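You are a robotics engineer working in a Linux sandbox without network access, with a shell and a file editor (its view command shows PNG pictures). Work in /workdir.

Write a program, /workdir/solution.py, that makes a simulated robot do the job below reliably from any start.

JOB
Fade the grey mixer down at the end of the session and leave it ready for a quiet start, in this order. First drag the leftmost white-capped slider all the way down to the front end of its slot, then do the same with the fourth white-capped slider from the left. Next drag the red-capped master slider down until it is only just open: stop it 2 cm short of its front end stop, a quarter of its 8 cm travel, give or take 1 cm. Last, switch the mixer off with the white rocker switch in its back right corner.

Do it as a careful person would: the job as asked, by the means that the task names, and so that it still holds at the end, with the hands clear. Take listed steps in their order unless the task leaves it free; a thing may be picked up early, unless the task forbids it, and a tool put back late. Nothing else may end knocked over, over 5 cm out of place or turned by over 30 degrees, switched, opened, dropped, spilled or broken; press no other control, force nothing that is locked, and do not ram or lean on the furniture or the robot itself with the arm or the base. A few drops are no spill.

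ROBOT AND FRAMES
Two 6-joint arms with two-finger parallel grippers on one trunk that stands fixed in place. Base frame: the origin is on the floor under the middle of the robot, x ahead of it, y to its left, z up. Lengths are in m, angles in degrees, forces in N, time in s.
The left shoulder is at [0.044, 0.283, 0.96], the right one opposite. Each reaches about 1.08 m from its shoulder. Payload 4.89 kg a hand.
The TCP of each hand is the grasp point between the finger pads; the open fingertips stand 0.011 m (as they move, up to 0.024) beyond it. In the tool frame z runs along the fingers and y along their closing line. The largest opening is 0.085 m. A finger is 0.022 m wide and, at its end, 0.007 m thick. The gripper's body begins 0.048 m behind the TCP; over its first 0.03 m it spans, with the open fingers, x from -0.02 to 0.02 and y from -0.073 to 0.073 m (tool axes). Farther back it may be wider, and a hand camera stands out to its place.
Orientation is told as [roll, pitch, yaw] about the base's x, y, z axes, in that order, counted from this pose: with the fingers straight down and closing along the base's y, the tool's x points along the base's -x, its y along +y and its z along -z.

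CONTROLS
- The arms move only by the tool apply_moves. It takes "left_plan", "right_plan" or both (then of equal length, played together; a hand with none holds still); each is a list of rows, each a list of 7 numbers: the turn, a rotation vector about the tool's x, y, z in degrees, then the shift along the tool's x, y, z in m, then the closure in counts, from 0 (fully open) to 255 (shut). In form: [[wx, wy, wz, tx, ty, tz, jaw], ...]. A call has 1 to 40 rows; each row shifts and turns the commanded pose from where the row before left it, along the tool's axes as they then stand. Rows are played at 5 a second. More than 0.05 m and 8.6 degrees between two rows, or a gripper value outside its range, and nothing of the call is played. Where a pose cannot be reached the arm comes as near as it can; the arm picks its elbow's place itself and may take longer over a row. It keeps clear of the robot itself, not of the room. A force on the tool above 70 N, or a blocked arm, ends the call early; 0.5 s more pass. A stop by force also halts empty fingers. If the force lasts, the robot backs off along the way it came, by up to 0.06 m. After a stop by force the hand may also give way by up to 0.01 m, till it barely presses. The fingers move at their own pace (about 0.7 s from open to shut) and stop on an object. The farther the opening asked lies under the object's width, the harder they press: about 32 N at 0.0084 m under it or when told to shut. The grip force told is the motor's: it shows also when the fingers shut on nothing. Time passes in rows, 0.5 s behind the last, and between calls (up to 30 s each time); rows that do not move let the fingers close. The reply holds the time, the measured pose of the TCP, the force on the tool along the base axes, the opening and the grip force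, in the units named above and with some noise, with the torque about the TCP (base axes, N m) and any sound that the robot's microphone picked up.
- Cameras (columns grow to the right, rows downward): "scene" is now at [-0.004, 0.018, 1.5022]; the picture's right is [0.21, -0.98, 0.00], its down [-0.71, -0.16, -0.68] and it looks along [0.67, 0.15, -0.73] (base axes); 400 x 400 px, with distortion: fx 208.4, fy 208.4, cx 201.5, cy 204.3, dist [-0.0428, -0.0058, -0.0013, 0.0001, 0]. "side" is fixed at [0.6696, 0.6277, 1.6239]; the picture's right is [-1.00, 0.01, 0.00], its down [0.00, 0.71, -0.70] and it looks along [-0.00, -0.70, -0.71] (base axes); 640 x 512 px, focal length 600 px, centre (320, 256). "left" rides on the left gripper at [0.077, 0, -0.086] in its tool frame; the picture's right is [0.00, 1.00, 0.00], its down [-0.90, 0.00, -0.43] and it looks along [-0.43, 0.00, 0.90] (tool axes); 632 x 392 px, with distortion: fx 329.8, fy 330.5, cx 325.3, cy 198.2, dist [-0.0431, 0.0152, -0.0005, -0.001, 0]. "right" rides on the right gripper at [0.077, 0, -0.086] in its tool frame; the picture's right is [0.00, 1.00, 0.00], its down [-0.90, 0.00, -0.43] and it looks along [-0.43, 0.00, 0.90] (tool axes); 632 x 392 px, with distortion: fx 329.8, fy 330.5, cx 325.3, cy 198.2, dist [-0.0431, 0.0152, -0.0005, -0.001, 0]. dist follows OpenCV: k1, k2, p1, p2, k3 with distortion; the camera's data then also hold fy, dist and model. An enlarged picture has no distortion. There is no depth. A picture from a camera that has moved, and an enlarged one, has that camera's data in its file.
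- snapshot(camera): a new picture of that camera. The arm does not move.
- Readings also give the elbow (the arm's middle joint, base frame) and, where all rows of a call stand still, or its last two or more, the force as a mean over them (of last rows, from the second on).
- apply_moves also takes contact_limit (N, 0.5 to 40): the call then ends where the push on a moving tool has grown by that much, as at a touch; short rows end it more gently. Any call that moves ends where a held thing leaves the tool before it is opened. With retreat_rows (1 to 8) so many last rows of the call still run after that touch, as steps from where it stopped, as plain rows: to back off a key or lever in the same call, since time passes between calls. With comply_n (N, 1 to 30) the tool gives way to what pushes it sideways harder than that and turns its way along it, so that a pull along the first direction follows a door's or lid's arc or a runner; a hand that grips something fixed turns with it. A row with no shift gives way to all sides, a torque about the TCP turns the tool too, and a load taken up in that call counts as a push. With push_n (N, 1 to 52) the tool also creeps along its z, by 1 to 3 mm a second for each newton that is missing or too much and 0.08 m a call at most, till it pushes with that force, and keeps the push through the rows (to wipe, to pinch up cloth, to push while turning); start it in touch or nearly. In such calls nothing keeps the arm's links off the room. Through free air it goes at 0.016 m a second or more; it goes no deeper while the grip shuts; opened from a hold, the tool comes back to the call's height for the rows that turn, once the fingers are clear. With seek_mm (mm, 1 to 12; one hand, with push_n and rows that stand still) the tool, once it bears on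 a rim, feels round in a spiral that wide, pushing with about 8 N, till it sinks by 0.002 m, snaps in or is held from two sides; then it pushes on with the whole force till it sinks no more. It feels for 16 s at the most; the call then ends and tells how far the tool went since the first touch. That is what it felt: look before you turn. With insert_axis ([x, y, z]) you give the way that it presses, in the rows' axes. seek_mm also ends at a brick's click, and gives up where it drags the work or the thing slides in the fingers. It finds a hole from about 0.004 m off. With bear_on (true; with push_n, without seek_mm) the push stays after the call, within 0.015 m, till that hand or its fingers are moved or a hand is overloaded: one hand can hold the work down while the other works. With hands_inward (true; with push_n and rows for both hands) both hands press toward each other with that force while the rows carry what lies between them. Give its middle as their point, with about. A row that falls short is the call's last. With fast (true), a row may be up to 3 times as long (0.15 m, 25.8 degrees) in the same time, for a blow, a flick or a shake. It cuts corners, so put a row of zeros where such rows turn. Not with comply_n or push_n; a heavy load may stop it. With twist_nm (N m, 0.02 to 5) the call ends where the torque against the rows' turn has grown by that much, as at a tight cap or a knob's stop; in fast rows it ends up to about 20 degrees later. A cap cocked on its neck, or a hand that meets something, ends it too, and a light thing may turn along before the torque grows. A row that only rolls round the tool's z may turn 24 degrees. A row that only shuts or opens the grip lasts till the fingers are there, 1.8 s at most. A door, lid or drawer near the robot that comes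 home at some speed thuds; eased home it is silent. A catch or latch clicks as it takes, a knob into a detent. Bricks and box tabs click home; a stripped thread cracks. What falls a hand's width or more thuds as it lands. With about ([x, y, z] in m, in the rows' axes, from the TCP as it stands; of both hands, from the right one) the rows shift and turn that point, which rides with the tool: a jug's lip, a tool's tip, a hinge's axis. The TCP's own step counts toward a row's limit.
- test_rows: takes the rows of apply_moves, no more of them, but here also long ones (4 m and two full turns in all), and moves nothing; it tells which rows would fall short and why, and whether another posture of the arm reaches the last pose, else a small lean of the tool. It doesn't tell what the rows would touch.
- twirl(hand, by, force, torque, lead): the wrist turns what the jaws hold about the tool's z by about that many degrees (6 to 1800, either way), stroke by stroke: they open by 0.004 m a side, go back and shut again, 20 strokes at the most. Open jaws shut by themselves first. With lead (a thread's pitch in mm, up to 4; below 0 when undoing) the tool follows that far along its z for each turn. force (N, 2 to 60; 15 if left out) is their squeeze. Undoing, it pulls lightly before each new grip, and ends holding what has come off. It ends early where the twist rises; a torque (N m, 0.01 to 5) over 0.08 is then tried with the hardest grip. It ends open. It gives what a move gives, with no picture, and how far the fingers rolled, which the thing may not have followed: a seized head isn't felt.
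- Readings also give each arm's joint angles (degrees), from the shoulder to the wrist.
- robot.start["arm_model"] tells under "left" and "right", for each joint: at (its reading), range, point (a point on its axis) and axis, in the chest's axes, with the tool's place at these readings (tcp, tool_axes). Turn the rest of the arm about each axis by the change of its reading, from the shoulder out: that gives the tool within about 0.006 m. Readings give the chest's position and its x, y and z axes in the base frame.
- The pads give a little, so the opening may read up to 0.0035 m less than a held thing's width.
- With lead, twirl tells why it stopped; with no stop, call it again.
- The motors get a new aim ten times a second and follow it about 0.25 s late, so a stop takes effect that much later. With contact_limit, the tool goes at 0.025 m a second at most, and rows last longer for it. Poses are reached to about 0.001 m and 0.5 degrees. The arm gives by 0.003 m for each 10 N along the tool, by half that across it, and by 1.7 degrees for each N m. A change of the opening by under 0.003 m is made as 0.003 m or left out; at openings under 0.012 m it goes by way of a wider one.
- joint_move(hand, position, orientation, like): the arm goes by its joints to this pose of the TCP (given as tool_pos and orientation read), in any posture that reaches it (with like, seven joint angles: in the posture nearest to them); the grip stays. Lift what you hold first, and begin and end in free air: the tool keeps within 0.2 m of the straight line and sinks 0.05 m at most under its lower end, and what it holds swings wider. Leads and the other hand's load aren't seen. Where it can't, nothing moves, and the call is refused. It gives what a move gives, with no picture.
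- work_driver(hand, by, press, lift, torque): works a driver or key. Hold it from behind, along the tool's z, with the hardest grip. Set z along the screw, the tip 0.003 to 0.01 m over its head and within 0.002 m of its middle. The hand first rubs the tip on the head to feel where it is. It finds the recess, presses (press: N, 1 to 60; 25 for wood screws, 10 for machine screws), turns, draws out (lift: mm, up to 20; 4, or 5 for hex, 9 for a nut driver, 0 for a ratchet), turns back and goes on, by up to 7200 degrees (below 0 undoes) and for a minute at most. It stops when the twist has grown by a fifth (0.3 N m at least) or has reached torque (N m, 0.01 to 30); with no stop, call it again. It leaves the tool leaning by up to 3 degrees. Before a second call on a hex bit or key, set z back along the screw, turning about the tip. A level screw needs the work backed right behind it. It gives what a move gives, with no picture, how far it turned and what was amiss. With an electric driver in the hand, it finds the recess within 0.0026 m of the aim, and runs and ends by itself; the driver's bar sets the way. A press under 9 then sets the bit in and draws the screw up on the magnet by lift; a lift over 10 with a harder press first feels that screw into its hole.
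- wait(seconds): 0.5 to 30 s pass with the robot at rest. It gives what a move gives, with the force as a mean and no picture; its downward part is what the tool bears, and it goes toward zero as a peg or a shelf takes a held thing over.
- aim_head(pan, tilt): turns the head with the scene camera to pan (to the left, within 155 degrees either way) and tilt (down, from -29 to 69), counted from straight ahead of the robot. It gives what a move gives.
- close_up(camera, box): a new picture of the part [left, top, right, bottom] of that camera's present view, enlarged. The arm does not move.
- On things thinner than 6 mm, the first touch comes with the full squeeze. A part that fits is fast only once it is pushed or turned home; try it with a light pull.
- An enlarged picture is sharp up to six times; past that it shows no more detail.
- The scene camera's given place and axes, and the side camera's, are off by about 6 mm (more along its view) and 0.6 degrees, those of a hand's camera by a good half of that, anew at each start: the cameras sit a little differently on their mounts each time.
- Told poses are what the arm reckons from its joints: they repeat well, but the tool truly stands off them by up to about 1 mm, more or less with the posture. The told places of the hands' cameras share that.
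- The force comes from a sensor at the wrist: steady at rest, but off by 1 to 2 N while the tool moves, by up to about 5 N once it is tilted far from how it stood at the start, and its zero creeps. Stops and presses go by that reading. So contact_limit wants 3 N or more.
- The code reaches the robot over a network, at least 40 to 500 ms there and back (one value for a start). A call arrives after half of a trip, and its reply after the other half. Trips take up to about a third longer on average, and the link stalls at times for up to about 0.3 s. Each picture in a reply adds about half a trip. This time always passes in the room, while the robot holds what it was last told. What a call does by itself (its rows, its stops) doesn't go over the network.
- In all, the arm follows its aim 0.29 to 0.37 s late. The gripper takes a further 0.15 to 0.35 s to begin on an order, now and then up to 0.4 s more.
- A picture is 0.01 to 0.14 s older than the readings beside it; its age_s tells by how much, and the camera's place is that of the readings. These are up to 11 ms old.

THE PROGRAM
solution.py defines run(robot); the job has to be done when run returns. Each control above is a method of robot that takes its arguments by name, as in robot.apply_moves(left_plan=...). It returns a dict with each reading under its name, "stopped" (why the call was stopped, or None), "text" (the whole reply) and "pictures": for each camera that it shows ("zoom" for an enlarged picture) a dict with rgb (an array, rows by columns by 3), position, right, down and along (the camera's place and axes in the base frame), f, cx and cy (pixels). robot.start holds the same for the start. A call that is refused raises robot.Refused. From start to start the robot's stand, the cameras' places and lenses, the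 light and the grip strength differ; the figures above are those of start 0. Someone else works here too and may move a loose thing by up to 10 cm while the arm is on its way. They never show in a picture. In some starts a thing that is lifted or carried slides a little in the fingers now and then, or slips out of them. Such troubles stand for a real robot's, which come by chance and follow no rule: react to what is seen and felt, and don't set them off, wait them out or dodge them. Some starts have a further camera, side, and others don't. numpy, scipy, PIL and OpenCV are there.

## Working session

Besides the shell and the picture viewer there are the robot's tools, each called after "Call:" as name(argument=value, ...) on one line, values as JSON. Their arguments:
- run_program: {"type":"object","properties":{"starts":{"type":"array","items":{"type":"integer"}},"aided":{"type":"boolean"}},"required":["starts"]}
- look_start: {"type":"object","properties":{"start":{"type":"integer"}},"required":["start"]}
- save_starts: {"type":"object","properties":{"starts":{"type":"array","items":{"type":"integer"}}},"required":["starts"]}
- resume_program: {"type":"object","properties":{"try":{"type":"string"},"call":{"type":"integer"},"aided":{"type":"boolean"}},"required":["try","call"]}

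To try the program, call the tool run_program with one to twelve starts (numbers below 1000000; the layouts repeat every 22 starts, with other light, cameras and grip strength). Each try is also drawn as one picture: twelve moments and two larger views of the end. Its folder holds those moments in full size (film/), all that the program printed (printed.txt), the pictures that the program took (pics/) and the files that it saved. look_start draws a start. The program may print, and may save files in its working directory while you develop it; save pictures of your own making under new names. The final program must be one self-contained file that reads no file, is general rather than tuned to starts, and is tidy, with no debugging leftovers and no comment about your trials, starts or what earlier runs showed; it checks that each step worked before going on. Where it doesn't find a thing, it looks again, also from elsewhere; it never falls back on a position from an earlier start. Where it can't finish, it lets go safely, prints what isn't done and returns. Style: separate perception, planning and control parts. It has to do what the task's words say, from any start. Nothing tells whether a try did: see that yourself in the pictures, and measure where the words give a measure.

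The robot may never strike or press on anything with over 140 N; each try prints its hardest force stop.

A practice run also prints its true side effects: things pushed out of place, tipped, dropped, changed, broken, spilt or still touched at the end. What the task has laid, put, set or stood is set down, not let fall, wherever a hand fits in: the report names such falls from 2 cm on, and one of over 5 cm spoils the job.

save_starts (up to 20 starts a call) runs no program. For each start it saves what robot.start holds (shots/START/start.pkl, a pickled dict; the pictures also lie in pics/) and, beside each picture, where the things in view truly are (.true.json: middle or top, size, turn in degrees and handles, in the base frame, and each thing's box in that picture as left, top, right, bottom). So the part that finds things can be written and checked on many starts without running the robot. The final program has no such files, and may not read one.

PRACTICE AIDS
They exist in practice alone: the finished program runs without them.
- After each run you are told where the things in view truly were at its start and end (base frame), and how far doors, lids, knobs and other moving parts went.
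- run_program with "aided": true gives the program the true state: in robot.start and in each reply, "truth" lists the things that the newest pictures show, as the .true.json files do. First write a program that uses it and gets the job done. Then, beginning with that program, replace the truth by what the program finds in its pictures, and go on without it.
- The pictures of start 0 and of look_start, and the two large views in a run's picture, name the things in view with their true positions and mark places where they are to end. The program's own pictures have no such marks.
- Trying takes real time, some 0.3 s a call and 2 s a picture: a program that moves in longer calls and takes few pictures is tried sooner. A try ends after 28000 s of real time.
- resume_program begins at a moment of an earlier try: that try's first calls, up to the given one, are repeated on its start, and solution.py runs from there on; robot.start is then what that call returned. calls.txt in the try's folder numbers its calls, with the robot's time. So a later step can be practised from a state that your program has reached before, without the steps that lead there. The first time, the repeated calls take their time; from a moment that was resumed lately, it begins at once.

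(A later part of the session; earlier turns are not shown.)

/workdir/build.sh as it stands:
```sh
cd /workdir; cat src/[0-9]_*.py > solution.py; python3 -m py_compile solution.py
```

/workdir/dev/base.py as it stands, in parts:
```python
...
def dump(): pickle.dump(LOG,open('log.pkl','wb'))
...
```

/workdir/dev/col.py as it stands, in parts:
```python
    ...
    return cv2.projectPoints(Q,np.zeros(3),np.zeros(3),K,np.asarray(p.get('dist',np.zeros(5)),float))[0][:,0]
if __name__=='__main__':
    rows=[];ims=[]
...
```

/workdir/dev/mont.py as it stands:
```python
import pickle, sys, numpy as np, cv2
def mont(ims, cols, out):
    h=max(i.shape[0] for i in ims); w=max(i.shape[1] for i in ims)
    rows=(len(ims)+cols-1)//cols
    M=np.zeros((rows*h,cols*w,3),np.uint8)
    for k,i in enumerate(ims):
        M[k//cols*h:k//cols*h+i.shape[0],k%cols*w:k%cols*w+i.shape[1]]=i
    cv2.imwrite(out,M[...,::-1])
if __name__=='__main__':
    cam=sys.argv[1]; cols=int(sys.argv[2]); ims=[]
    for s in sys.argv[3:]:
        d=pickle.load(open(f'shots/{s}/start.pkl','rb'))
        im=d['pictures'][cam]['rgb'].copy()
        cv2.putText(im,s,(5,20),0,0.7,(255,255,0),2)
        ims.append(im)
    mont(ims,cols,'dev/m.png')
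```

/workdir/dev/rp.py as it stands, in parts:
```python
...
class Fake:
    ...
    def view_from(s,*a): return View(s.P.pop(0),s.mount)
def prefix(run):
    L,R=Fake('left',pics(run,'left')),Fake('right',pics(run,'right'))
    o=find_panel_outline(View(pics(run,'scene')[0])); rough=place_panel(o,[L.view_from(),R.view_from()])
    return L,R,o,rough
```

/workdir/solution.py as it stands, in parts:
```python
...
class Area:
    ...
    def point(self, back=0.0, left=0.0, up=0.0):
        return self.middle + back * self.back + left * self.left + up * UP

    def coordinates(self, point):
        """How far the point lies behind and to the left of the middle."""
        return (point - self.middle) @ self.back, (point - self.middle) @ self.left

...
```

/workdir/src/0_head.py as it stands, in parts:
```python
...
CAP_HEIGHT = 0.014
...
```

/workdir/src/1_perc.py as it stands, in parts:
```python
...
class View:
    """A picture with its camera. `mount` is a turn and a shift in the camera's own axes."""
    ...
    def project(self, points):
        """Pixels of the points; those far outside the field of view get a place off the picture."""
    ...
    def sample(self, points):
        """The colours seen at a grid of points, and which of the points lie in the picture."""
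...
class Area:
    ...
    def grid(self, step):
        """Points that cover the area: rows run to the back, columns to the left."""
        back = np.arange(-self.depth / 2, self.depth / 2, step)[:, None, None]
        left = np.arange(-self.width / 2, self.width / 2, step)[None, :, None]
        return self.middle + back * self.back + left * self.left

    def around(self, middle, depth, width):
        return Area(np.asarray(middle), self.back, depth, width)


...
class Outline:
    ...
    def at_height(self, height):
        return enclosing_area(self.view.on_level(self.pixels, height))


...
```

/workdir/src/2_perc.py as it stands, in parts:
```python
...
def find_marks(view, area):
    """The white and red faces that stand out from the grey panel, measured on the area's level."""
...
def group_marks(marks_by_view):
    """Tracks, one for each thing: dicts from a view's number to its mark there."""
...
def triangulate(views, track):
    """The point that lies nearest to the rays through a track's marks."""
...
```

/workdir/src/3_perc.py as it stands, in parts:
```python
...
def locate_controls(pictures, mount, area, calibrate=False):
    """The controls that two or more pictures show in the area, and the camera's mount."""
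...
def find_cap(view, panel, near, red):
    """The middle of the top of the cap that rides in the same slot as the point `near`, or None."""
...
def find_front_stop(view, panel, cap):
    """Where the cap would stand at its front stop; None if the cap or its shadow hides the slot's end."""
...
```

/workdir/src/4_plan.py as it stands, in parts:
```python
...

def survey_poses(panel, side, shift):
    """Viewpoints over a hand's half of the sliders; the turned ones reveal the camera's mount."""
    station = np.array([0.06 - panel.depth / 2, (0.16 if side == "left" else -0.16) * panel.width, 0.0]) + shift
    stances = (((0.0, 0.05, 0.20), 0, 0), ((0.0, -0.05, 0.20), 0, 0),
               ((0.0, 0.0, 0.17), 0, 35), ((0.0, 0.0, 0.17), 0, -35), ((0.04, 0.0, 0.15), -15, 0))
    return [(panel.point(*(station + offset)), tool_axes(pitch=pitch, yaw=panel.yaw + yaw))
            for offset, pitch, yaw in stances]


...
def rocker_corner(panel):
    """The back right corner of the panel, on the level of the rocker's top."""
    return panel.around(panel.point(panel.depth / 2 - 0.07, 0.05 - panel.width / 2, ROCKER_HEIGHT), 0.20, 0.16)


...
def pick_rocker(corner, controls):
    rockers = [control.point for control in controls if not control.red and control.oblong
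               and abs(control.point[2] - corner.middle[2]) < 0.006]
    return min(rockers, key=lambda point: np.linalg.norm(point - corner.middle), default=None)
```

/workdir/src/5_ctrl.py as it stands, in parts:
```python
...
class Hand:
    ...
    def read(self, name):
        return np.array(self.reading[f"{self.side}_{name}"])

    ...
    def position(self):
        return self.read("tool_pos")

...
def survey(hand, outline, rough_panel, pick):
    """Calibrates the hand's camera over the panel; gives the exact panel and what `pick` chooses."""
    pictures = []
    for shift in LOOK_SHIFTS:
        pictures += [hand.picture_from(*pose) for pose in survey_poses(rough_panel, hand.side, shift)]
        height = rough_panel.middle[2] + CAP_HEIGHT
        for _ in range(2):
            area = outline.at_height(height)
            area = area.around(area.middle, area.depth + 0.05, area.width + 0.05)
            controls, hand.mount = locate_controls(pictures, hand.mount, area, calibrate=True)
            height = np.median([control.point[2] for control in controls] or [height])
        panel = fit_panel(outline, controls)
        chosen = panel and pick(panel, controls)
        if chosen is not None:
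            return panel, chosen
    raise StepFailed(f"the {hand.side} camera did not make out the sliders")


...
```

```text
truly, at the end (base frame, m): mixer channel one fader middle [0.675, 0.22, 0.879], slid to -0.0 (shut 0.0, open 0.08); mixer channel four fader middle [0.675, 0.055, 0.879], slid to -0.0 (shut 0.0, open 0.08); mixer master fader middle [0.696, -0.17, 0.879], slid to 0.0212 (shut 0.0, open 0.08); mixer power switch middle [0.955, -0.18, 0.874], turned to -7.0 degrees (shut -7.0, open 7.0); mixer channel two fader middle [0.675, 0.165, 0.879], slid to 0.0 (shut 0.0, open 0.08); drum machine step sixteen key middle [0.66, 0.361, 0.852], slid to -0.0 (shut 0.0, open 0.003); drum machine step fifteen key middle [0.66, 0.385, 0.852], slid to -0.0 (shut 0.0, open 0.003); drum machine step fourteen key middle [0.659, 0.408, 0.852], slid to -0.0 (shut 0.0, open 0.003); mixer channel three fader middle [0.675, 0.11, 0.879], slid to 0.0 (shut 0.0, open 0.08); drum machine step thirteen key middle [0.658, 0.431, 0.852], slid to -0.0 (shut 0.0, open 0.003); drum machine step twelve key middle [0.657, 0.455, 0.852], slid to -0.0 (shut 0.0, open 0.003); mixer channel six fader middle [0.675, -0.055, 0.879], slid to 0.0 (shut 0.0, open 0.08); drum machine step eleven key middle [0.656, 0.478, 0.852], slid to -0.0 (shut 0.0, open 0.003); modular synthesizer step one knob middle [0.861, -0.423, 1.002], turned to 30.0 degrees (shut 0.0, open 270.0); drum machine step ten key middle [0.655, 0.502, 0.852], slid to -0.0 (shut 0.0, open 0.003); mixer channel one mute key middle [0.802, 0.22, 0.873], slid to -0.0 (shut 0.0, open 0.003)
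truly, parts that move: mixer channel one fader slides from 0 (shut) to 80 (open) mm: 60 at the start, -0 to 60 on the way, -0 at the end; mixer channel four fader slides from 0 (shut) to 80 (open) mm: 65 at the start, -0 to 65 on the way, -0 at the end; mixer master fader slides from 0 (shut) to 80 (open) mm: 75 at the start, 21.2 to 75.1 on the way, 21.2 at the end; mixer power switch turns from -7 (shut) to 7 (open) degrees: 7 at the start, -7 to 7 on the way, -7 at the end; mixer channel two fader slides from 0 (shut) to 80 (open) mm: 0 at the start, 0 to 0 on the way, 0 at the end; drum machine step sixteen key slides from 0 (shut) to 3 (open) mm: -0 at the start, -0 to -0 on the way, -0 at the end; drum machine step fifteen key slides from 0 (shut) to 3 (open) mm: -0 at the start, -0 to -0 on the way, -0 at the end; mixer channel three fader slides from 0 (shut) to 80 (open) mm: 0 at the start, 0 to 0 on the way, 0 at the end
Done: close slider 1; its stop was felt, and it is seen 0.7 mm from it.
Done: close slider 4; its stop was felt, and it is seen -0.0 mm from it.
Done: set the master; it is seen 21.5 mm from its front stop.
Done: switch the mixer off; its lamp has gone out.

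start 1212: the program ran to its end; ended at 158 s after 79 calls; force stops 0; side effects: none; picture: runs/010_start1212/film.png
truly, at the start (base frame, m): mixer channel one fader middle [0.735, 0.22, 0.879], slid to 0.06 (shut 0.0, open 0.08); mixer channel four fader middle [0.74, 0.055, 0.879], slid to 0.065 (shut 0.0, open 0.08); mixer master fader middle [0.75, -0.17, 0.879], slid to 0.075 (shut 0.0, open 0.08); mixer power switch middle [0.955, -0.18, 0.874], turned to 7.0 degrees (shut -7.0, open 7.0); modular synthesizer step one knob middle [0.861, -0.423, 1.002], turned to 30.0 degrees (shut 0.0, open 270.0); mixer channel two fader middle [0.675, 0.165, 0.879], slid to 0.0 (shut 0.0, open 0.08); mixer channel three fader middle [0.675, 0.11, 0.879], slid to 0.0 (shut 0.0, open 0.08); modular synthesizer step two knob middle [0.861, -0.458, 1.002], turned to 80.0 degrees (shut 0.0, open 270.0); mixer channel six fader middle [0.675, -0.055, 0.879], slid to 0.0 (shut 0.0, open 0.08); modular synthesizer step three knob middle [0.861, -0.493, 1.002], turned to 130.0 degrees (shut 0.0, open 270.0)
truly, at the end (base frame, m): mixer channel one fader middle [0.675, 0.22, 0.879], slid to -0.0 (shut 0.0, open 0.08); mixer channel four fader middle [0.675, 0.055, 0.879], slid to 0.0 (shut 0.0, open 0.08); mixer master fader middle [0.694, -0.17, 0.879], slid to 0.019 (shut 0.0, open 0.08); mixer power switch middle [0.955, -0.18, 0.874], turned to -7.0 degrees (shut -7.0, open 7.0); mixer channel two fader middle [0.675, 0.165, 0.879], slid to 0.0 (shut 0.0, open 0.08); drum machine step sixteen key middle [0.66, 0.361, 0.852], slid to -0.0 (shut 0.0, open 0.003); drum machine step fifteen key middle [0.66, 0.385, 0.852], slid to -0.0 (shut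 0.0, open 0.003); drum machine step fourteen key middle [0.659, 0.408, 0.852], slid to -0.0 (shut 0.0, open 0.003); mixer channel three fader middle [0.675, 0.11, 0.879], slid to 0.0 (shut 0.0, open 0.08); drum machine step thirteen key middle [0.658, 0.431, 0.852], slid to -0.0 (shut 0.0, open 0.003); drum machine step twelve key middle [0.657, 0.455, 0.852], slid to -0.0 (shut 0.0, open 0.003); mixer channel six fader middle [0.675, -0.055, 0.879], slid to 0.0 (shut 0.0, open 0.08); drum machine step eleven key middle [0.656, 0.478, 0.852], slid to -0.0 (shut 0.0, open 0.003); modular synthesizer step one knob middle [0.861, -0.423, 1.002], turned to 30.0 degrees (shut 0.0, open 270.0); drum machine step ten key middle [0.655, 0.502, 0.852], slid to -0.0 (shut 0.0, open 0.003); mixer channel one mute key middle [0.802, 0.22, 0.873], slid to -0.0 (shut 0.0, open 0.003)
truly, parts that move: mixer channel one fader slides from 0 (shut) to 80 (open) mm: 60 at the start, -0 to 60 on the way, -0 at the end; mixer channel four fader slides from 0 (shut) to 80 (open) mm: 65 at the start, 0 to 65 on the way, 0 at the end; mixer master fader slides from 0 (shut) to 80 (open) mm: 75 at the start, 19 to 75 on the way, 19 at the end; mixer power switch turns from -7 (shut) to 7 (open) degrees: 7 at the start, -7 to 7 on the way, -7 at the end; modular synthesizer step one knob turns from 0 (shut) to 270 (open) degrees: 30 at the start, 30 to 30 on the way, 30 at the end; mixer channel two fader slides from 0 (shut) to 80 (open) mm: 0 at the start, 0 to 0 on the way, 0 at the end; mixer channel three fader slides from 0 (shut) to 80 (open) mm: 0 at the start, 0 to 0 on the way, 0 at the end; modular synthesizer step two knob turns from 0 (shut) to 270 (open) degrees: 80 at the start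, 80 to 80 on the way, 80 at the end
Done: close slider 1; its stop was felt, and it is seen 0.2 mm from it.
Done: close slider 4; its stop was felt, and it is seen 0.0 mm from it.
Done: set the master; it is seen 19.5 mm from its front stop.
Done: switch the mixer off; its lamp has gone out.
```

```bash
cd /workdir && cat dev/t_all.py dev/rp.py && cat runs/010_start303/calls.txt | cut -c1-150 | head -90 && ls runs/010_start303/pics | head -80
```

```text
from rp import *
def truth_y(run):
    s=int(re.search(r'start(\d+)',run).group(1)); return None
prof=[]
for run in sys.argv[1:]:
    L,R,o,rough=prefix(run); out=[f'{run[5:]} rough z {rough.middle[2]*1000:.0f}']
    for H,pick in ((L,pick_channel_caps),(R,pick_master_cap)):
        if len(H.P)<5: continue
        n0=len(H.P); panel,caps=survey(H,o,rough,pick); caps=caps if H is L else [caps]
        out.append(f'| {H.side[0]} n{n0-len(H.P)} z{panel.middle[2]*1000:.1f} yaw{panel.yaw:.2f}')
        while H.P and H.P[0]['along'][0]<.6:
            v=H.view_from(); near=min(caps,key=lambda c:abs(c[1]-v.position[1])); c=find_cap(v,panel,near,H is R)
            if c is None: out.append('NOCAP'); continue
            s=find_front_stop(v,panel,c)
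            d=slot_darkness(v,panel,c-.015*panel.back,.0005); x=c[0]-.015-np.arange(len(d))*.0005; prof.append((x,d))
            out.append(f'{c[0]*1000:.1f}/'+('-' if s is None else f'{s[0]*1000:.1f}'))
        if H is R and H.P:
            corner=rocker_corner(panel); P=H.P[:2]; r=pick_rocker(corner,locate_controls(P,H.mount,corner)[0])
            out.append(f'rocker {r*1000 if r is not None else None} {[lamp_is_lit(View(p,H.mount),panel,r) for p in H.P]}')
    print(' '.join(out))
im=np.full((400,1100,3),255,np.uint8)
for x,d in prof: cv2.polylines(im,[np.c_[(x-.635)*10000,250-d*400].astype(np.int32)],False,(0,0,200),1)
cv2.line(im,(0,218),(1100,218),(255,0,0),1); cv2.line(im,(0,250),(1100,250),(0,0,0),1); cv2.imwrite('dev/m.png',im)
import sys; sys.path.insert(0,'dev'); sys.path.insert(0,'.')
import json,glob,os,re
from mont import mont
from solution import *
np.set_printoptions(precision=1,suppress=True,linewidth=170)
def pics(run,cam):
    out=[]
    for f in sorted(glob.glob(f'{run}/pics/*_{cam}.png')):
        n=int(os.path.basename(f)[:3])
        if n==0: continue
        p={k:(np.array(v,float) if isinstance(v,list) else v) for k,v in json.load(open(f[:-3]+'json')).items()}
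        p['rgb']=np.ascontiguousarray(cv2.imread(f)[...,::-1]); p['n']=n; out.append(p)
    return out
class Fake:
    def __init__(s,side,P): s.side=side; s.P=list(P); s.mount=np.zeros(6)
    def picture_from(s,*a): return s.P.pop(0)
    def view_from(s,*a): return View(s.P.pop(0),s.mount)
def prefix(run):
    L,R=Fake('left',pics(run,'left')),Fake('right',pics(run,'right'))
    o=find_panel_outline(View(pics(run,'scene')[0])); rough=place_panel(o,[L.view_from(),R.view_from()])
    return L,R,o,rough
1 1.7 s apply_moves
2 2.0 s snapshot
3 4.3 s apply_moves
4 4.5 s snapshot
5 5.9 s aim_head
6 6.2 s snapshot
7 11.8 s apply_moves
8 12.0 s snapshot
9 14.1 s apply_moves
10 14.4 s snapshot
11 16.9 s apply_moves
12 17.1 s snapshot
13 20.8 s apply_moves
14 21.0 s snapshot
15 23.7 s apply_moves
16 23.9 s snapshot
17 28.5 s apply_moves
18 28.7 s snapshot
19 30.7 s apply_moves
20 32.1 s apply_moves
21 34.5 s apply_moves
22 36.3 s apply_moves
23 38.5 s apply_moves
24 41.5 s apply_moves
25 44.4 s apply_moves
26 46.2 s apply_moves
27 48.5 s apply_moves
28 50.1 s apply_moves
29 52.3 s apply_moves
30 52.5 s snapshot
31 55.0 s apply_moves
32 55.2 s snapshot
33 57.2 s apply_moves
34 58.6 s apply_moves
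35 61.0 s apply_moves
36 62.8 s apply_moves
37 64.7 s apply_moves
38 67.9 s apply_moves
39 70.9 s apply_moves
40 72.7 s apply_moves
41 74.6 s apply_moves
42 76.8 s apply_moves
43 78.4 s apply_moves
44 80.0 s apply_moves
45 80.2 s snapshot
46 84.2 s apply_moves
47 87.6 s apply_moves
48 87.8 s snapshot
49 89.9 s apply_moves
50 90.1 s snapshot
51 92.6 s apply_moves
52 92.8 s snapshot
53 96.5 s apply_moves
54 96.7 s snapshot
55 99.4 s apply_moves
56 99.7 s snapshot
57 103.8 s apply_moves
58 104.0 s snapshot
59 106.0 s apply_moves
60 107.4 s apply_moves
61 109.8 s apply_moves
62 111.6 s apply_moves
63 113.8 s apply_moves
64 115.7 s apply_moves
65 119.2 s apply_moves
66 121.2 s apply_moves
67 122.9 s apply_moves
68 125.1 s apply_moves
69 125.3 s snapshot
70 128.2 s apply_moves
71 128.4 s snapshot
72 130.2 s apply_moves
73 130.4 s snapshot
74 132.9 s apply_moves
75 135.0 s apply_moves
76 138.9 s apply_moves
77 140.5 s apply_moves
78 142.3 s apply_moves
79 142.6 s snapshot
80 146.7 s apply_moves
000_left.json
000_left.png
000_right.json
000_right.png
000_scene.json
000_scene.png
000_side.json
000_side.png
002_left.json
002_left.png
004_right.json
004_right.png
007_scene.json
007_scene.png
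010_left.json
010_left.png
012_left.json
012_left.png
015_left.json
015_left.png
017_left.json
017_left.png
020_left.json
020_left.png
022_left.json
022_left.png
038_left.json
038_left.png
041_left.json
041_left.png
058_left.json
058_left.png
062_right.json
062_right.png
064_right.json
064_right.png
067_right.json
067_right.png
069_right.json
069_right.png
072_right.json
072_right.png
074_right.json
074_right.png
088_right.json
088_right.png
091_right.json
091_right.png
093_right.json
093_right.png
101_right.json
101_right.png
```

View /workdir/runs/010_start606/film.png

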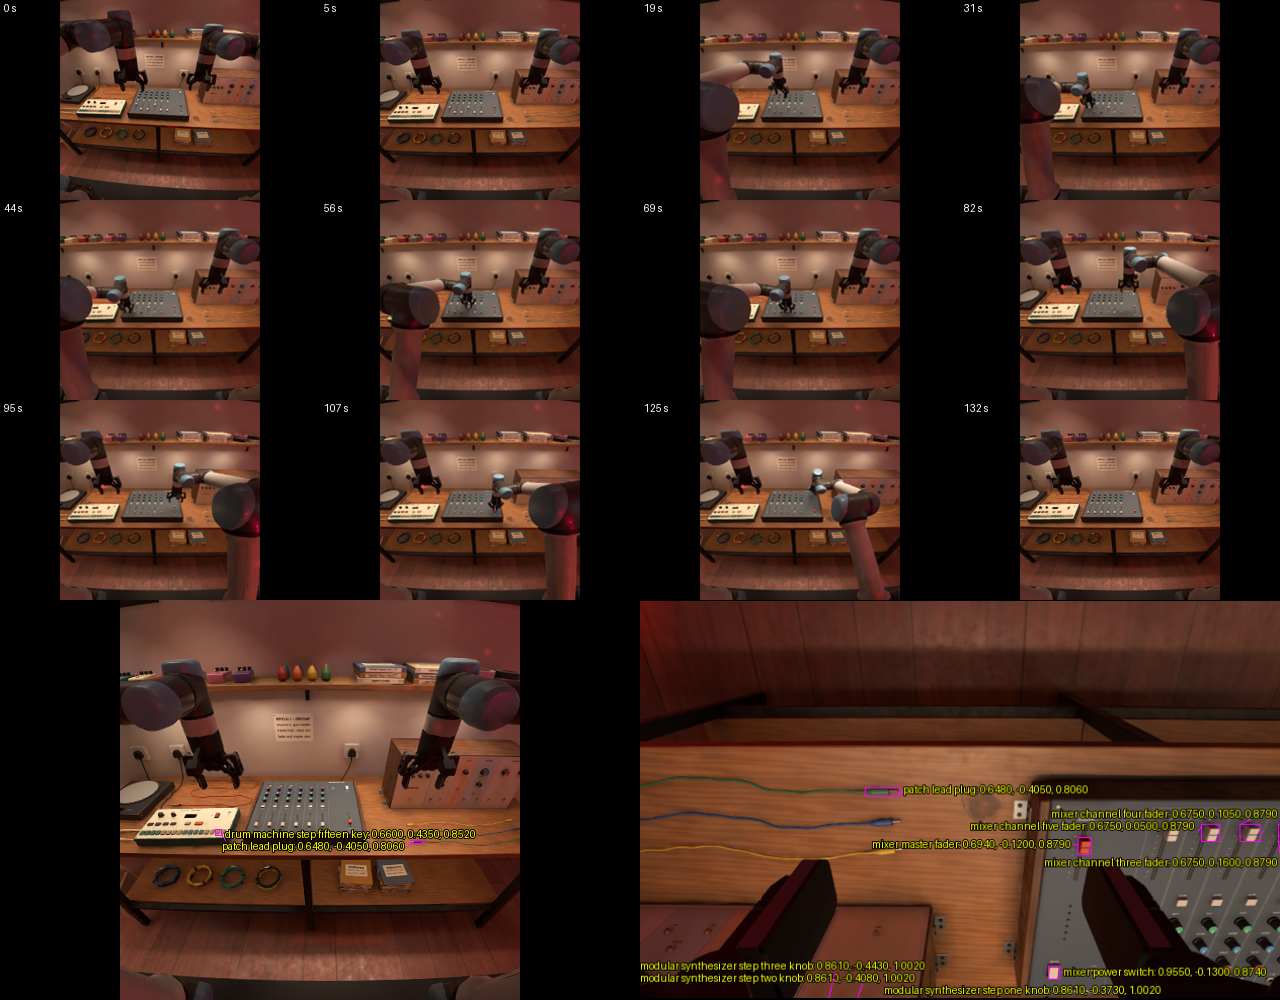

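```bash
cd /workdir && cat > dev/t_stress.py <<'EOF'
import rp
from rp import *
from multiprocessing import Pool
orig=rp.pics
def lamp_ratio(view,panel,rocker):
    middle=np.append(rocker[:2],panel.middle[2])+0.030*panel.left
    colours,inside=view.sample(panel.around(middle,0.030,0.024).grid(0.0005))
    g=cv2.GaussianBlur(colours[...,1],(0,0),1.5)+4
    return g.max()/np.median(g)
def one(a):
    run,seed,amp=a
    rng=np.random.default_rng(seed); par={}
    for cam in ('left','right','scene'):
        par[cam]=(np.exp(rng.uniform(-.4,.3)*amp)*np.exp(rng.uniform(-.08,.08,3)*amp),rng.uniform(0,.9)*amp,rng.uniform(0,4)*amp)
    def pics(run,cam):
        P=orig(run,cam); g,b,n=par[cam]
        for p in P:
            im=p['rgb'].astype(np.float32)*g.astype(np.float32)
            if b>.2: im=cv2.GaussianBlur(im,(0,0),b)
            p['rgb']=np.clip(im+rng.normal(0,1,im.shape)*n,0,255).astype(np.uint8)
        return P
    rp.pics=pics
    out=[f'{run[9:]} s{seed}']; bad=[]; lamps=None; stops=[]
    try:
        L,R,o,rough=prefix(run)
        if abs(rough.middle[2]-.87)>.025: bad.append(f'rough {rough.middle[2]:.3f}')
        for H,pick in ((L,pick_channel_caps),(R,pick_master_cap)):
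            rest=H.P[5:]; H.P=H.P[:5]
            try: panel,caps=survey(H,o,rough,pick)
            except IndexError: bad.append(H.side+' survey needs another look'); continue
            H.P=rest; caps=caps if H is L else [caps]
            if abs(panel.middle[2]-.87)>.003 or abs(panel.yaw)>1.5: bad.append(f'{H.side} z{panel.middle[2]:.4f} yaw{panel.yaw:.1f}')
            k=0
            while H.P and H.P[0]['along'][0]<.6:
                v=H.view_from(); near=min(caps,key=lambda c:abs(c[1]-v.position[1])); c=find_cap(v,panel,near,H is R); k+=1
                if c is None: bad.append(f'{H.side} nocap{k}'); continue
                s=find_front_stop(v,panel,c)
                if s is None and c[0]>.72: bad.append(f'{H.side} nostop{k}')
                if s is not None:
                    stops.append(s[0])
                    if abs(s[0]-.675)>.004: bad.append(f'{H.side} stop{k} {s[0]:.4f} cap {c[0]:.4f}')
            if H is R:
                corner=rocker_corner(panel); P=H.P[:2]; r=pick_rocker(corner,locate_controls(P,H.mount,corner)[0])
                if r is None: bad.append('norocker'); continue
                if abs(r[0]-.955)>.003 or abs(r[2]-.878)>.004: bad.append(f'rocker {r*1000}')
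                lamps=[lamp_ratio(View(p,H.mount),panel,r) for p in H.P]
                if max(lamps[:2])<1.4 or lamps[2]>1.4: bad.append(f'lamp {np.array(lamps)}')
    except Exception as e: bad.append('EXC '+repr(e))
    return out[0],bad,lamps,stops
if __name__=='__main__':
    amp=float(sys.argv[1]); n=int(sys.argv[2]); runs=sys.argv[3:]
    with Pool(os.cpu_count()) as p: res=p.map(one,[(r,1000*i+s,amp) for i,r in enumerate(runs) for s in range(n)],1)
    for name,bad,l,s in res:
        if bad: print(name,bad)
    La=np.array([r[2] for r in res if r[2]]); S=np.concatenate([r[3] for r in res])
    print(len(res),'cases,',sum(bool(r[1]) for r in res),'flagged; lamp lit min %.2f dark max %.2f; stops %.1f..%.1f mean %.1f'%(La[:,:2].max(1).min(),La[:,2].max(),S.min()*1e3,S.max()*1e3,S.mean()*1e3))
EOF
nproc; export OMP_NUM_THREADS=1 OPENBLAS_NUM_THREADS=1; time python dev/t_stress.py 0 1 runs/009_* runs/010_*; time python dev/t_stress.py 1 4 runs/009_* runs/010_*
```

```text
2
start1111 s5000 ['right z0.8750 yaw-0.0']
start505 s10000 ['right z0.8733 yaw-0.5']
15 cases, 2 flagged; lamp lit min 2.18 dark max 1.05; stops 673.1..676.4 mean 674.7
start1010 s4000 ['right nocap2']
start1010 s4002 ['right nocap1', 'right nocap2']
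start1010 s4003 ['right nocap1', 'right nocap2']
start1111 s5000 ['right z0.8750 yaw-0.0']
start1111 s5001 ['right z0.8746 yaw-0.1']
start1111 s5002 ['right z0.8746 yaw-0.1']
start1111 s5003 ['right z0.8743 yaw-0.0']
start505 s10000 ['right z0.8733 yaw-0.3']
start505 s10001 ['right z0.8731 yaw-0.3']
start505 s10002 ['right z0.8730 yaw-0.4']
start505 s10003 ['right z0.8731 yaw-0.4']
60 cases, 11 flagged; lamp lit min 1.61 dark max 1.07; stops 672.8..676.5 mean 674.6
real	0m54.834s
user	1m34.228s
sys	0m7.481s

real	3m25.037s
user	6m15.063s
sys	0m27.293s
```

```bash
cd /workdir && cat > dev/t_right.py <<'EOF'
from rp import *
for run in sys.argv[1:]:
    L,R,o,rough=prefix(run)
    for H,pick in ((L,pick_channel_caps),(R,pick_master_cap)):
        P=H.P[:5]; panel,caps=survey(H,o,rough,pick)
        area=o.at_height(panel.middle[2]+CAP_HEIGHT); area=area.around(area.middle,area.depth+.05,area.width+.05)
        M=[find_marks(View(p,H.mount),area) for p in P]; T=group_marks(M); V=[View(p,H.mount) for p in P]
        print(run[5:],H.side,'z %.1f'%(panel.middle[2]*1e3),'mount',np.degrees(H.mount[:3]).round(2).tolist(),(H.mount[3:]*1e3).round(1).tolist(),[len(m) for m in M])
        if len(sys.argv)<=3 and H is R:
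            for t in T:
                pt=triangulate(V,t); m=list(t.values())
                print('   ',pt*1e3,sorted(t),'red' if m[0].red else '', 'L%.1f W%.1f'%(np.median([k.length for k in m])*1e3,np.median([k.width for k in m])*1e3),np.array([np.linalg.norm(V[n].project(pt)-k.pixel) for n,k in t.items()]))
EOF
python dev/t_right.py runs/010_start1111 runs/010_start505; python dev/t_right.py runs/009* runs/010*; cat dev/mont.py
```

```text
010_start1111 left z 869.0 mount [-0.05, 0.15, 0.14] [4.1, 0.1, -4.9] [18, 19, 16, 15, 17]
010_start1111 right z 875.0 mount [-0.45, -0.32, 0.02] [1.2, 2.5, 3.8] [18, 14, 14, 8, 12]
    [675.9 -54.3 888.3] [0, 1, 2, 3]  L18.0 W11.5 [0.1 0.2 0.2 0.1]
    [676.1   0.6 888.3] [0, 1, 2, 3]  L18.5 W11.8 [0.2 0.1 0.2 0.1]
    [676.1  55.4 888.7] [0, 1, 2]  L18.0 W11.5 [0.2 0.2 0.1]
    [676.  109.7 889.5] [0, 1, 2]  L18.5 W11.5 [0.1 0.1 0.2]
    [676.2 164.9 889. ] [0, 2]  L18.5 W11.5 [0.  0.1]
    [676.2 219.5 889.3] [0, 2]  L18.8 W11.8 [0.1 0.2]
    [ 750.4 -169.2  887.7] [0, 1, 2, 3, 4] red L17.5 W11.0 [0.2 0.2 0.2 0.1 0.3]
    [802.8 -54.5 878.7] [0, 1, 2, 3, 4]  L11.5 W14.5 [0.  0.2 0.1 0.1 0.2]
    [802.5   0.2 879.3] [0, 1, 2, 3, 4]  L11.5 W14.5 [0.1 0.1 0.  0.1 0.1]
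    [802.6  55.1 879.5] [0, 1, 2, 3, 4]  L11.5 W14.5 [0.1 0.1 0.  0.2 0.1]
    [802.8 110.1 879.4] [0, 1, 2, 3, 4]  L11.5 W14.0 [0.2 0.2 0.1 0.1 0.2]
    [802.6 164.5 880. ] [0, 1, 2, 4]  L11.2 W14.5 [0.1 0.1 0.2 0.3]
    [934.9 -54.8 891.9] [0, 1, 4] red L9.5 W10.0 [0.2 0.1 0. ]
    [935.1  -0.  891.9] [0, 1, 2, 4] red L9.5 W10.2 [0.1 0.1 0.1 0. ]
    [930.9  54.1 895.7] [0, 3] red L9.8 W10.2 [0.1 0.1]
    [ 964.1 -181.6  874.5] [0, 1, 2, 4]  L20.5 W14.2 [1.3 0.8 0.8 1.2]
    [936.5 220.7 892. ] [1, 4] red L10.5 W10.8 [0. 0.]
010_start505 left z 869.7 mount [-0.05, 0.24, -0.3] [2.7, 4.8, -7.1] [16, 20, 16, 15, 13]
010_start505 right z 873.3 mount [-0.05, 0.07, -0.17] [2.9, 0.2, -2.9] [18, 16, 15, 9, 11]
    [674.8 -55.8 887.2] [0, 1, 2, 3]  L18.5 W12.0 [0.1 0.1 0.1 0. ]
    [674.9  -1.1 888. ] [0, 1, 2, 3]  L18.5 W11.8 [0.2 0.4 0.1 0.2]
    [674.9  53.4 888.6] [0, 1, 2]  L18.5 W11.5 [0.4 0.1 0.2]
    [674.9 108.8 887.4] [0, 1, 2]  L18.5 W12.0 [0.2 0.1 0.2]
    [675.  163.6 887.6] [0, 2]  L18.8 W11.8 [0.2 0.2]
    [674.9 218.4 887.5] [0, 2]  L18.5 W12.0 [0.3 0.2]
    [ 749.3 -170.7  887.7] [0, 1, 2, 3, 4] red L17.5 W11.0 [0.  0.1 0.1 0.2 0.2]
    [801.5 108.5 878.1] [0, 1, 2, 3, 4]  L11.5 W14.0 [0.2 0.2 0.1 0.2 0.1]
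    [803.5 165.2 875.5] [0, 1, 2, 4]  L11.2 W14.2 [0.2 0.5 1.1 1. ]
    [801.4 -56.1 878.4] [0, 1, 2, 3, 4]  L11.0 W14.5 [0.2 0.1 0.1 0.2 0.1]
    [801.6  -1.2 878. ] [0, 1, 2, 3, 4]  L11.0 W14.5 [0.1 0.1 0.  0.1 0.1]
    [801.7  53.8 877.8] [0, 1, 2, 3, 4]  L11.5 W14.5 [0.1 0.1 0.1 0.1 0.1]
    [933.8  -1.4 890.7] [0, 1, 2, 4] red L9.8 W10.0 [0.  0.1 0.1 0. ]
    [934.1  53.6 890.4] [0, 2, 3] red L9.5 W10.0 [0.2 0.  0.2]
    [936.9 109.7 888. ] [0, 3] red L9.8 W10.2 [0.1 0.2]
    [934.1 -56.3 890.6] [0, 1, 4] red L10.0 W10.0 [0.1 0.1 0. ]
    [934.7 163.5 890.1] [1, 4] red L9.5 W10.5 [0.1 0.1]
    [936.3 220.3 888.8] [1, 4] red L9.8 W10.0 [0.1 0.1]
    [ 961.  -182.3  874.6] [1, 2, 4]  L21.0 W14.5 [0.3 0.3 0.6]
009_start12 left z 868.2 mount [-0.18, -0.03, -0.11] [1.4, 0.7, -2.5] [20, 20, 16, 17, 13]
009_start12 right z 870.7 mount [0.32, -0.03, 0.65] [-0.0, 1.4, 5.4] [18, 14, 15, 8, 10]
009_start13 left z 871.1 mount [0.31, 0.11, 0.04] [-2.9, -3.1, 4.8] [17, 19, 13, 14, 12]
009_start13 right z 871.1 mount [0.01, 0.5, -0.37] [0.9, 0.3, -5.7] [18, 14, 14, 10, 16]
009_start20 left z 869.9 mount [0.23, -0.16, 0.16] [-2.4, -0.1, -0.1] [17, 18, 15, 15, 13]
009_start20 right z 872.1 mount [0.28, -0.1, 0.16] [-1.9, -1.4, 2.8] [17, 14, 14, 9, 12]
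010_start101 left z 869.7 mount [0.04, 0.04, 0.07] [-1.5, 0.2, -4.2] [16, 19, 16, 16, 13]
010_start101 right z 872.5 mount [-0.43, 0.05, 0.17] [3.3, 4.0, 3.2] [19, 14, 15, 8, 12]
010_start1010 left z 869.8 mount [-0.0, 0.05, -0.24] [-5.0, 3.1, -2.8] [16, 17, 14, 16, 13]
010_start1010 right z 873.0 mount [-0.28, -0.26, -0.5] [1.3, -0.5, 3.7] [19, 15, 14, 9, 13]
010_start1111 left z 869.0 mount [-0.05, 0.15, 0.14] [4.1, 0.1, -4.9] [18, 19, 16, 15, 17]
010_start1111 right z 875.0 mount [-0.45, -0.32, 0.02] [1.2, 2.5, 3.8] [18, 14, 14, 8, 12]
010_start1212 left z 870.6 mount [0.35, -0.05, -0.44] [2.1, 0.7, 1.4] [18, 19, 15, 15, 13]
010_start1212 right z 871.5 mount [-0.07, -0.07, 0.22] [1.3, -0.0, 2.9] [19, 14, 14, 9, 11]
010_start202 left z 868.5 mount [-0.07, 0.02, 0.19] [2.1, 2.5, -1.8] [17, 18, 16, 16, 15]
010_start202 right z 871.4 mount [-0.09, 0.13, 0.05] [-0.5, 0.2, -1.4] [18, 16, 15, 8, 9]
010_start303 left z 868.4 mount [0.0, 0.14, 0.09] [-2.2, 1.8, -1.4] [16, 19, 14, 15, 13]
010_start303 right z 871.8 mount [-0.19, 0.0, 0.01] [-0.1, 0.5, 2.8] [17, 14, 15, 9, 12]
010_start404 left z 871.3 mount [-0.09, -0.11, 0.43] [-4.1, -0.2, -0.3] [17, 19, 15, 15, 12]
010_start404 right z 871.5 mount [0.06, 0.43, -0.19] [2.6, -1.6, -0.6] [18, 16, 14, 9, 11]
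010_start505 left z 869.7 mount [-0.05, 0.24, -0.3] [2.7, 4.8, -7.1] [16, 20, 16, 15, 13]
010_start505 right z 873.3 mount [-0.05, 0.07, -0.17] [2.9, 0.2, -2.9] [18, 16, 15, 9, 11]
010_start606 left z 868.8 mount [-0.17, -0.14, 0.3] [-1.8, 0.3, -1.7] [17, 21, 15, 16, 13]
010_start606 right z 869.5 mount [0.02, 0.03, 0.2] [3.5, 0.6, 9.1] [18, 14, 14, 8, 11]
010_start707 left z 868.6 mount [-0.31, 0.38, -0.42] [2.8, -3.3, -3.6] [18, 18, 15, 16, 17]
010_start707 right z 871.3 mount [0.05, -0.12, 0.11] [1.1, -0.4, 3.9] [19, 16, 15, 8, 12]
010_start808 left z 870.1 mount [-0.08, -0.1, -0.37] [1.8, 1.2, 5.1] [17, 18, 14, 15, 18]
010_start808 right z 872.2 mount [-0.07, 0.13, -0.04] [-4.5, 0.6, 3.6] [18, 13, 15, 10, 13]
010_start909 left z 870.8 mount [-0.13, 0.19, -0.21] [-2.2, -1.7, 1.7] [17, 18, 14, 14, 17]
010_start909 right z 869.6 mount [0.28, 0.05, 0.0] [-1.2, 1.6, 2.0] [17, 13, 15, 9, 15]
import pickle, sys, numpy as np, cv2
def mont(ims, cols, out):
    h=max(i.shape[0] for i in ims); w=max(i.shape[1] for i in ims)
    rows=(len(ims)+cols-1)//cols
    M=np.zeros((rows*h,cols*w,3),np.uint8)
    for k,i in enumerate(ims):
        M[k//cols*h:k//cols*h+i.shape[0],k%cols*w:k%cols*w+i.shape[1]]=i
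    cv2.imwrite(out,M[...,::-1])
if __name__=='__main__':
    cam=sys.argv[1]; cols=int(sys.argv[2]); ims=[]
    for s in sys.argv[3:]:
        d=pickle.load(open(f'shots/{s}/start.pkl','rb'))
        im=d['pictures'][cam]['rgb'].copy()
        cv2.putText(im,s,(5,20),0,0.7,(255,255,0),2)
        ims.append(im)
    mont(ims,cols,'dev/m.png')
```

```bash
cd /workdir && cp solution.py dev/solution_v2_15of15.py && python - <<'EOF'
import re
p='src/5_ctrl.py'; s=open(p).read()
old="""            area = outline.at_height(height)
            area = area.around(area.middle, area.depth + 0.05, area.width + 0.05)
            controls, hand.mount = locate_controls(pictures, hand.mount, area, calibrate=True)
"""
new="""            area = slider_field(outline.at_height(height))
            controls, hand.mount = locate_controls(pictures, hand.mount, area, calibrate=True)
"""
assert old in s; open(p,'w').write(s.replace(old,new))
p='src/4_plan.py'; s=open(p).read()
old="def survey_poses("
new='''def slider_field(panel):
    """The panel's front part, with a margin; what lies farther back is seen at too flat a slant."""
    return panel.around(panel.point(-panel.depth / 6), panel.depth * 2 / 3 + 0.05, panel.width + 0.05)


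def survey_poses('''
assert s.count(old)==1; open(p,'w').write(s.replace(old,new))
EOF
sh build.sh; python dev/t_right.py runs/009* runs/010* runs/00[678]* 2>&1| awk '{print $1,$2,$4}' | paste - - 
cat > dev/t_red.py <<'EOF'
from rp import *
ims=[]
for run in sys.argv[1:]:
    L,R,o,rough=prefix(run); panel,cap=survey(R,o,rough,pick_master_cap); out=[]
    for k in range(2):
        v=R.view_from(); lane=panel.around(np.append(cap[:2],panel.middle[2]+CAP_HEIGHT),.22,.06)
        col,ins=v.sample(lane.grid(.0005))
        m=find_marks(v,lane)
        coarse=cv2.resize(col,None,fx=.25,fy=.25,interpolation=cv2.INTER_AREA)
        g=cv2.resize(cv2.medianBlur(coarse.astype(np.uint8),19),col.shape[1::-1]).astype(np.float32)
        c=(cv2.GaussianBlur(col,(0,0),1)+4)/(g+4)
        for a in m:
            b,l=lane.coordinates(a.point); i,j=int((b+.11)/.0005),int((l+.03)/.0005)
            out.append(f'{a.red} L{a.length*1e3:.1f} W{a.width*1e3:.1f} tint {np.median(c[i-14:i+14,j-8:j+8].reshape(-1,3),0).round(2).tolist()}'[:70])
        ims.append(np.clip(col[30:280][::-1,::-1]*1.6,0,255).astype(np.uint8))
    print(run[9:],[re.sub(r'(\.\d\d)\d+',r'\1',x) for x in out])
mont(ims,10,'dev/m.png')
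EOF
python dev/t_red.py runs/009* runs/010*
```

```text
009_start12 left 868.7	009_start12 right 871.2
009_start13 left 870.8	009_start13 right 871.0
009_start20 left 870.2	009_start20 right 872.4
010_start101 left 869.4	010_start101 right 873.1
010_start1010 left 869.8	010_start1010 right 872.9
010_start1111 left 869.3	010_start1111 right 875.0
010_start1212 left 871.0	010_start1212 right 871.7
010_start202 left 869.2	010_start202 right 871.5
010_start303 left 868.3	010_start303 right 872.0
010_start404 left 871.1	010_start404 right 871.8
010_start505 left 870.1	010_start505 right 872.7
010_start606 left 869.0	010_start606 right 869.9
010_start707 left 868.9	010_start707 right 871.6
010_start808 left 870.6	010_start808 right 872.4
010_start909 left 871.2	010_start909 right 869.9
007_start14 left 871.1	007_start14 right 871.1
008_start12 left 869.1	Traceback (most call
File "/workdir/dev/t_right.py", 5,	P=H.P[:5]; panel,caps=survey(H,o,rough,pick) 
~~~~~~^^^^^^^^^^^^^^^^  	File "/workdir/solution.py", 570,
pictures += for	~~~~~~~~~~~~~~~~~^^^^^^^  
File "/workdir/dev/rp.py", 16,	def picture_from(s,*a): s.P.pop(0)
~~~~~~~^^^  	IndexError: pop empty
start12 ['True L18.0 W10.5 tint [1.97, 0.94, 0.76', 'True L18.0 W10.5 tint [2.00, 0.97, 0.80']
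start13 ['True L18.0 W10.5 tint [1.97, 0.93, 0.79', 'True L18.0 W11.0 tint [1.89, 0.99, 0.81']
start20 ['True L18.0 W11.0 tint [2.01, 0.95, 0.79', 'True L17.0 W10.5 tint [2.11, 0.99, 0.82']
start101 ['True L18.0 W11.0 tint [2.02, 0.93, 0.75', 'True L17.5 W10.5 tint [2.11, 0.99, 0.81']
start1010 ['True L18.5 W11.0 tint [1.83, 0.93, 0.75]', 'True L18.0 W11.0 tint [1.85, 0.95, 0.81']
start1111 ['True L18.0 W10.5 tint [2.05, 0.95, 0.80', 'True L18.0 W11.0 tint [2.11, 0.98, 0.81']
start1212 ['True L18.0 W10.5 tint [2.05, 0.95, 0.77', 'True L17.5 W10.5 tint [2.08, 0.99, 0.81']
start202 ['True L18.0 W10.5 tint [2.07, 0.93, 0.75]', 'True L18.0 W10.5 tint [2.14, 0.97, 0.79']
start303 ['True L18.0 W11.0 tint [2.04, 0.93, 0.75]', 'True L17.5 W11.0 tint [2.11, 0.98, 0.81']
start404 ['True L18.0 W10.5 tint [2.02, 0.93, 0.75', 'True L18.0 W10.5 tint [2.09, 0.97, 0.80']
start505 ['True L18.0 W11.0 tint [2.04, 0.97, 0.81', 'True L17.5 W10.5 tint [2.10, 1.0, 0.83]']
start606 ['True L18.0 W10.5 tint [2.02, 0.93, 0.76', 'True L17.5 W11.0 tint [2.06, 0.97, 0.80']
start707 ['True L18.5 W10.5 tint [2.03, 0.93, 0.77', 'True L17.5 W11.0 tint [2.11, 0.97, 0.81']
start808 ['True L18.0 W10.5 tint [2.03, 0.93, 0.76', 'True L17.5 W11.0 tint [2.02, 0.95, 0.79']
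start909 ['True L18.5 W11.0 tint [2.01, 0.94, 0.76', 'True L18.0 W10.5 tint [2.07, 0.98, 0.81']
```

View /workdir/dev/m.png

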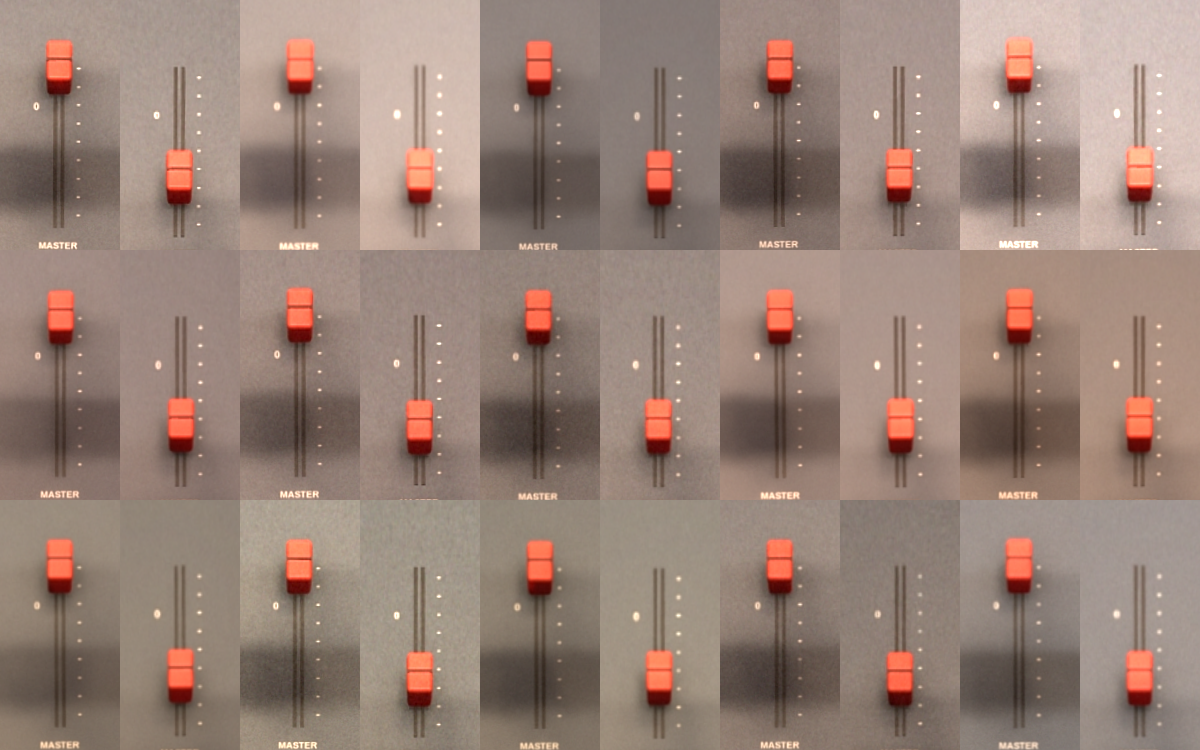

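```bash
cd /workdir && cat > dev/t_cal.py <<'EOF'
from rp import *
import pickle, solution as S
runs=sorted(glob.glob('runs/009*')+glob.glob('runs/010*'))
if not os.path.exists('dev/cal.pkl'):
    D=[]
    for run in runs:
        L,R,o,rough=prefix(run)
        for H,pick in ((L,pick_channel_caps),(R,pick_master_cap)):
            P=H.P[:5]; panel,caps=survey(H,o,rough,pick)
            area=slider_field(o.at_height(panel.middle[2]+CAP_HEIGHT))
            T=group_marks([find_marks(View(p,H.mount),area) for p in P])
            D.append((run,H.side,P,T))
    pickle.dump(D,open('dev/cal.pkl','wb'))
D=pickle.load(open('dev/cal.pkl','rb'))
def fit(P,T,spread,sig):
    def misfit(sc):
        V=[View(p,sc*spread) for p in P]; e=[sc]
        for t in T:
            pt=triangulate(V,t); e+=[(V[n].project(pt)-m.pixel)/sig for n,m in t.items()]
        return np.concatenate(e)
    return least_squares(misfit,np.zeros(6),loss='soft_l1').x*spread
isred=lambda t:any(m.red for m in t.values())
obl=lambda t:np.median([m.length-m.width for m in t.values()])>.003
for name,sel,spread,sig in (('now',lambda t:not isred(t),[.005]*3+[.003]*3,.6),('all',lambda t:True,[.005]*3+[.003]*3,.6),
   ('all .3',lambda t:True,[.005]*3+[.003,.003,.005],.3),('caps only .3',obl,[.005]*3+[.003,.003,.005],.3),('white .3',lambda t:not isred(t),[.005]*3+[.003,.003,.005],.3)):
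    Z={'left':[],'right':[]}
    for run,side,P,T in D:
        m=fit(P,[t for t in T if sel(t)],np.array(spread),sig); V=[View(p,m) for p in P]
        Z[side].append(np.median([triangulate(V,t)[2] for t in T if obl(t) and not isred(t)])*1e3-884)
    for s in Z: print(name,s,np.array(Z[s]),'mean %.1f sd %.1f'%(np.mean(Z[s]),np.std(Z[s])))
EOF
python dev/t_cal.py
```

```text
now left [-1.6  0.7 -0.2 -0.7 -0.1 -1.   0.8 -1.1 -1.7  1.3 -0.5 -1.  -1.3  1.   1.1] mean -0.3 sd 1.0
now right [ 1.   1.2  2.3  2.9  2.7  4.8  1.6  1.7  1.9  2.1  3.4 -0.6  1.1  2.1 -0. ] mean 1.9 sd 1.3
all left [-1.6  0.7 -0.2 -0.7 -0.1 -1.   0.8 -1.1 -1.7  1.3 -0.5 -1.  -1.3  1.   1.1] mean -0.3 sd 1.0
all right [ 1.1  1.3  2.3  2.9  2.7  4.8  1.2  1.5  1.8  2.   3.4 -0.5  1.   2.1 -0. ] mean 1.8 sd 1.3
all .3 left [-1.5  0.5 -0.1 -0.4  0.3 -0.9  1.  -0.8 -1.4  1.2 -0.  -1.  -1.5  1.   0.8] mean -0.2 sd 0.9
all .3 right [ 1.2  1.6  2.1  2.8  2.4  4.4  0.8  1.7  1.5  2.   3.6 -0.8  0.7  2.   0.2] mean 1.8 sd 1.3
caps only .3 left [-1.4  0.2 -0.2 -0.9  0.1 -0.9  0.8 -0.4 -2.   1.1 -0.1 -0.4 -1.4  0.9  0.8] mean -0.2 sd 0.9
caps only .3 right [1.5 1.3 2.1 3.3 2.2 5.  0.8 1.4 1.5 1.7 3.8 0.  1.5 1.8 0.5] mean 1.9 sd 1.2
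white .3 left [-1.5  0.5 -0.1 -0.4  0.3 -0.9  1.  -0.8 -1.4  1.2 -0.  -1.  -1.5  1.   0.8] mean -0.2 sd 0.9
white .3 right [ 0.9  1.5  2.1  2.6  2.5  4.3  1.1  2.   1.4  2.2  3.7 -1.   0.7  2.   0.4] mean 1.8 sd 1.3
```

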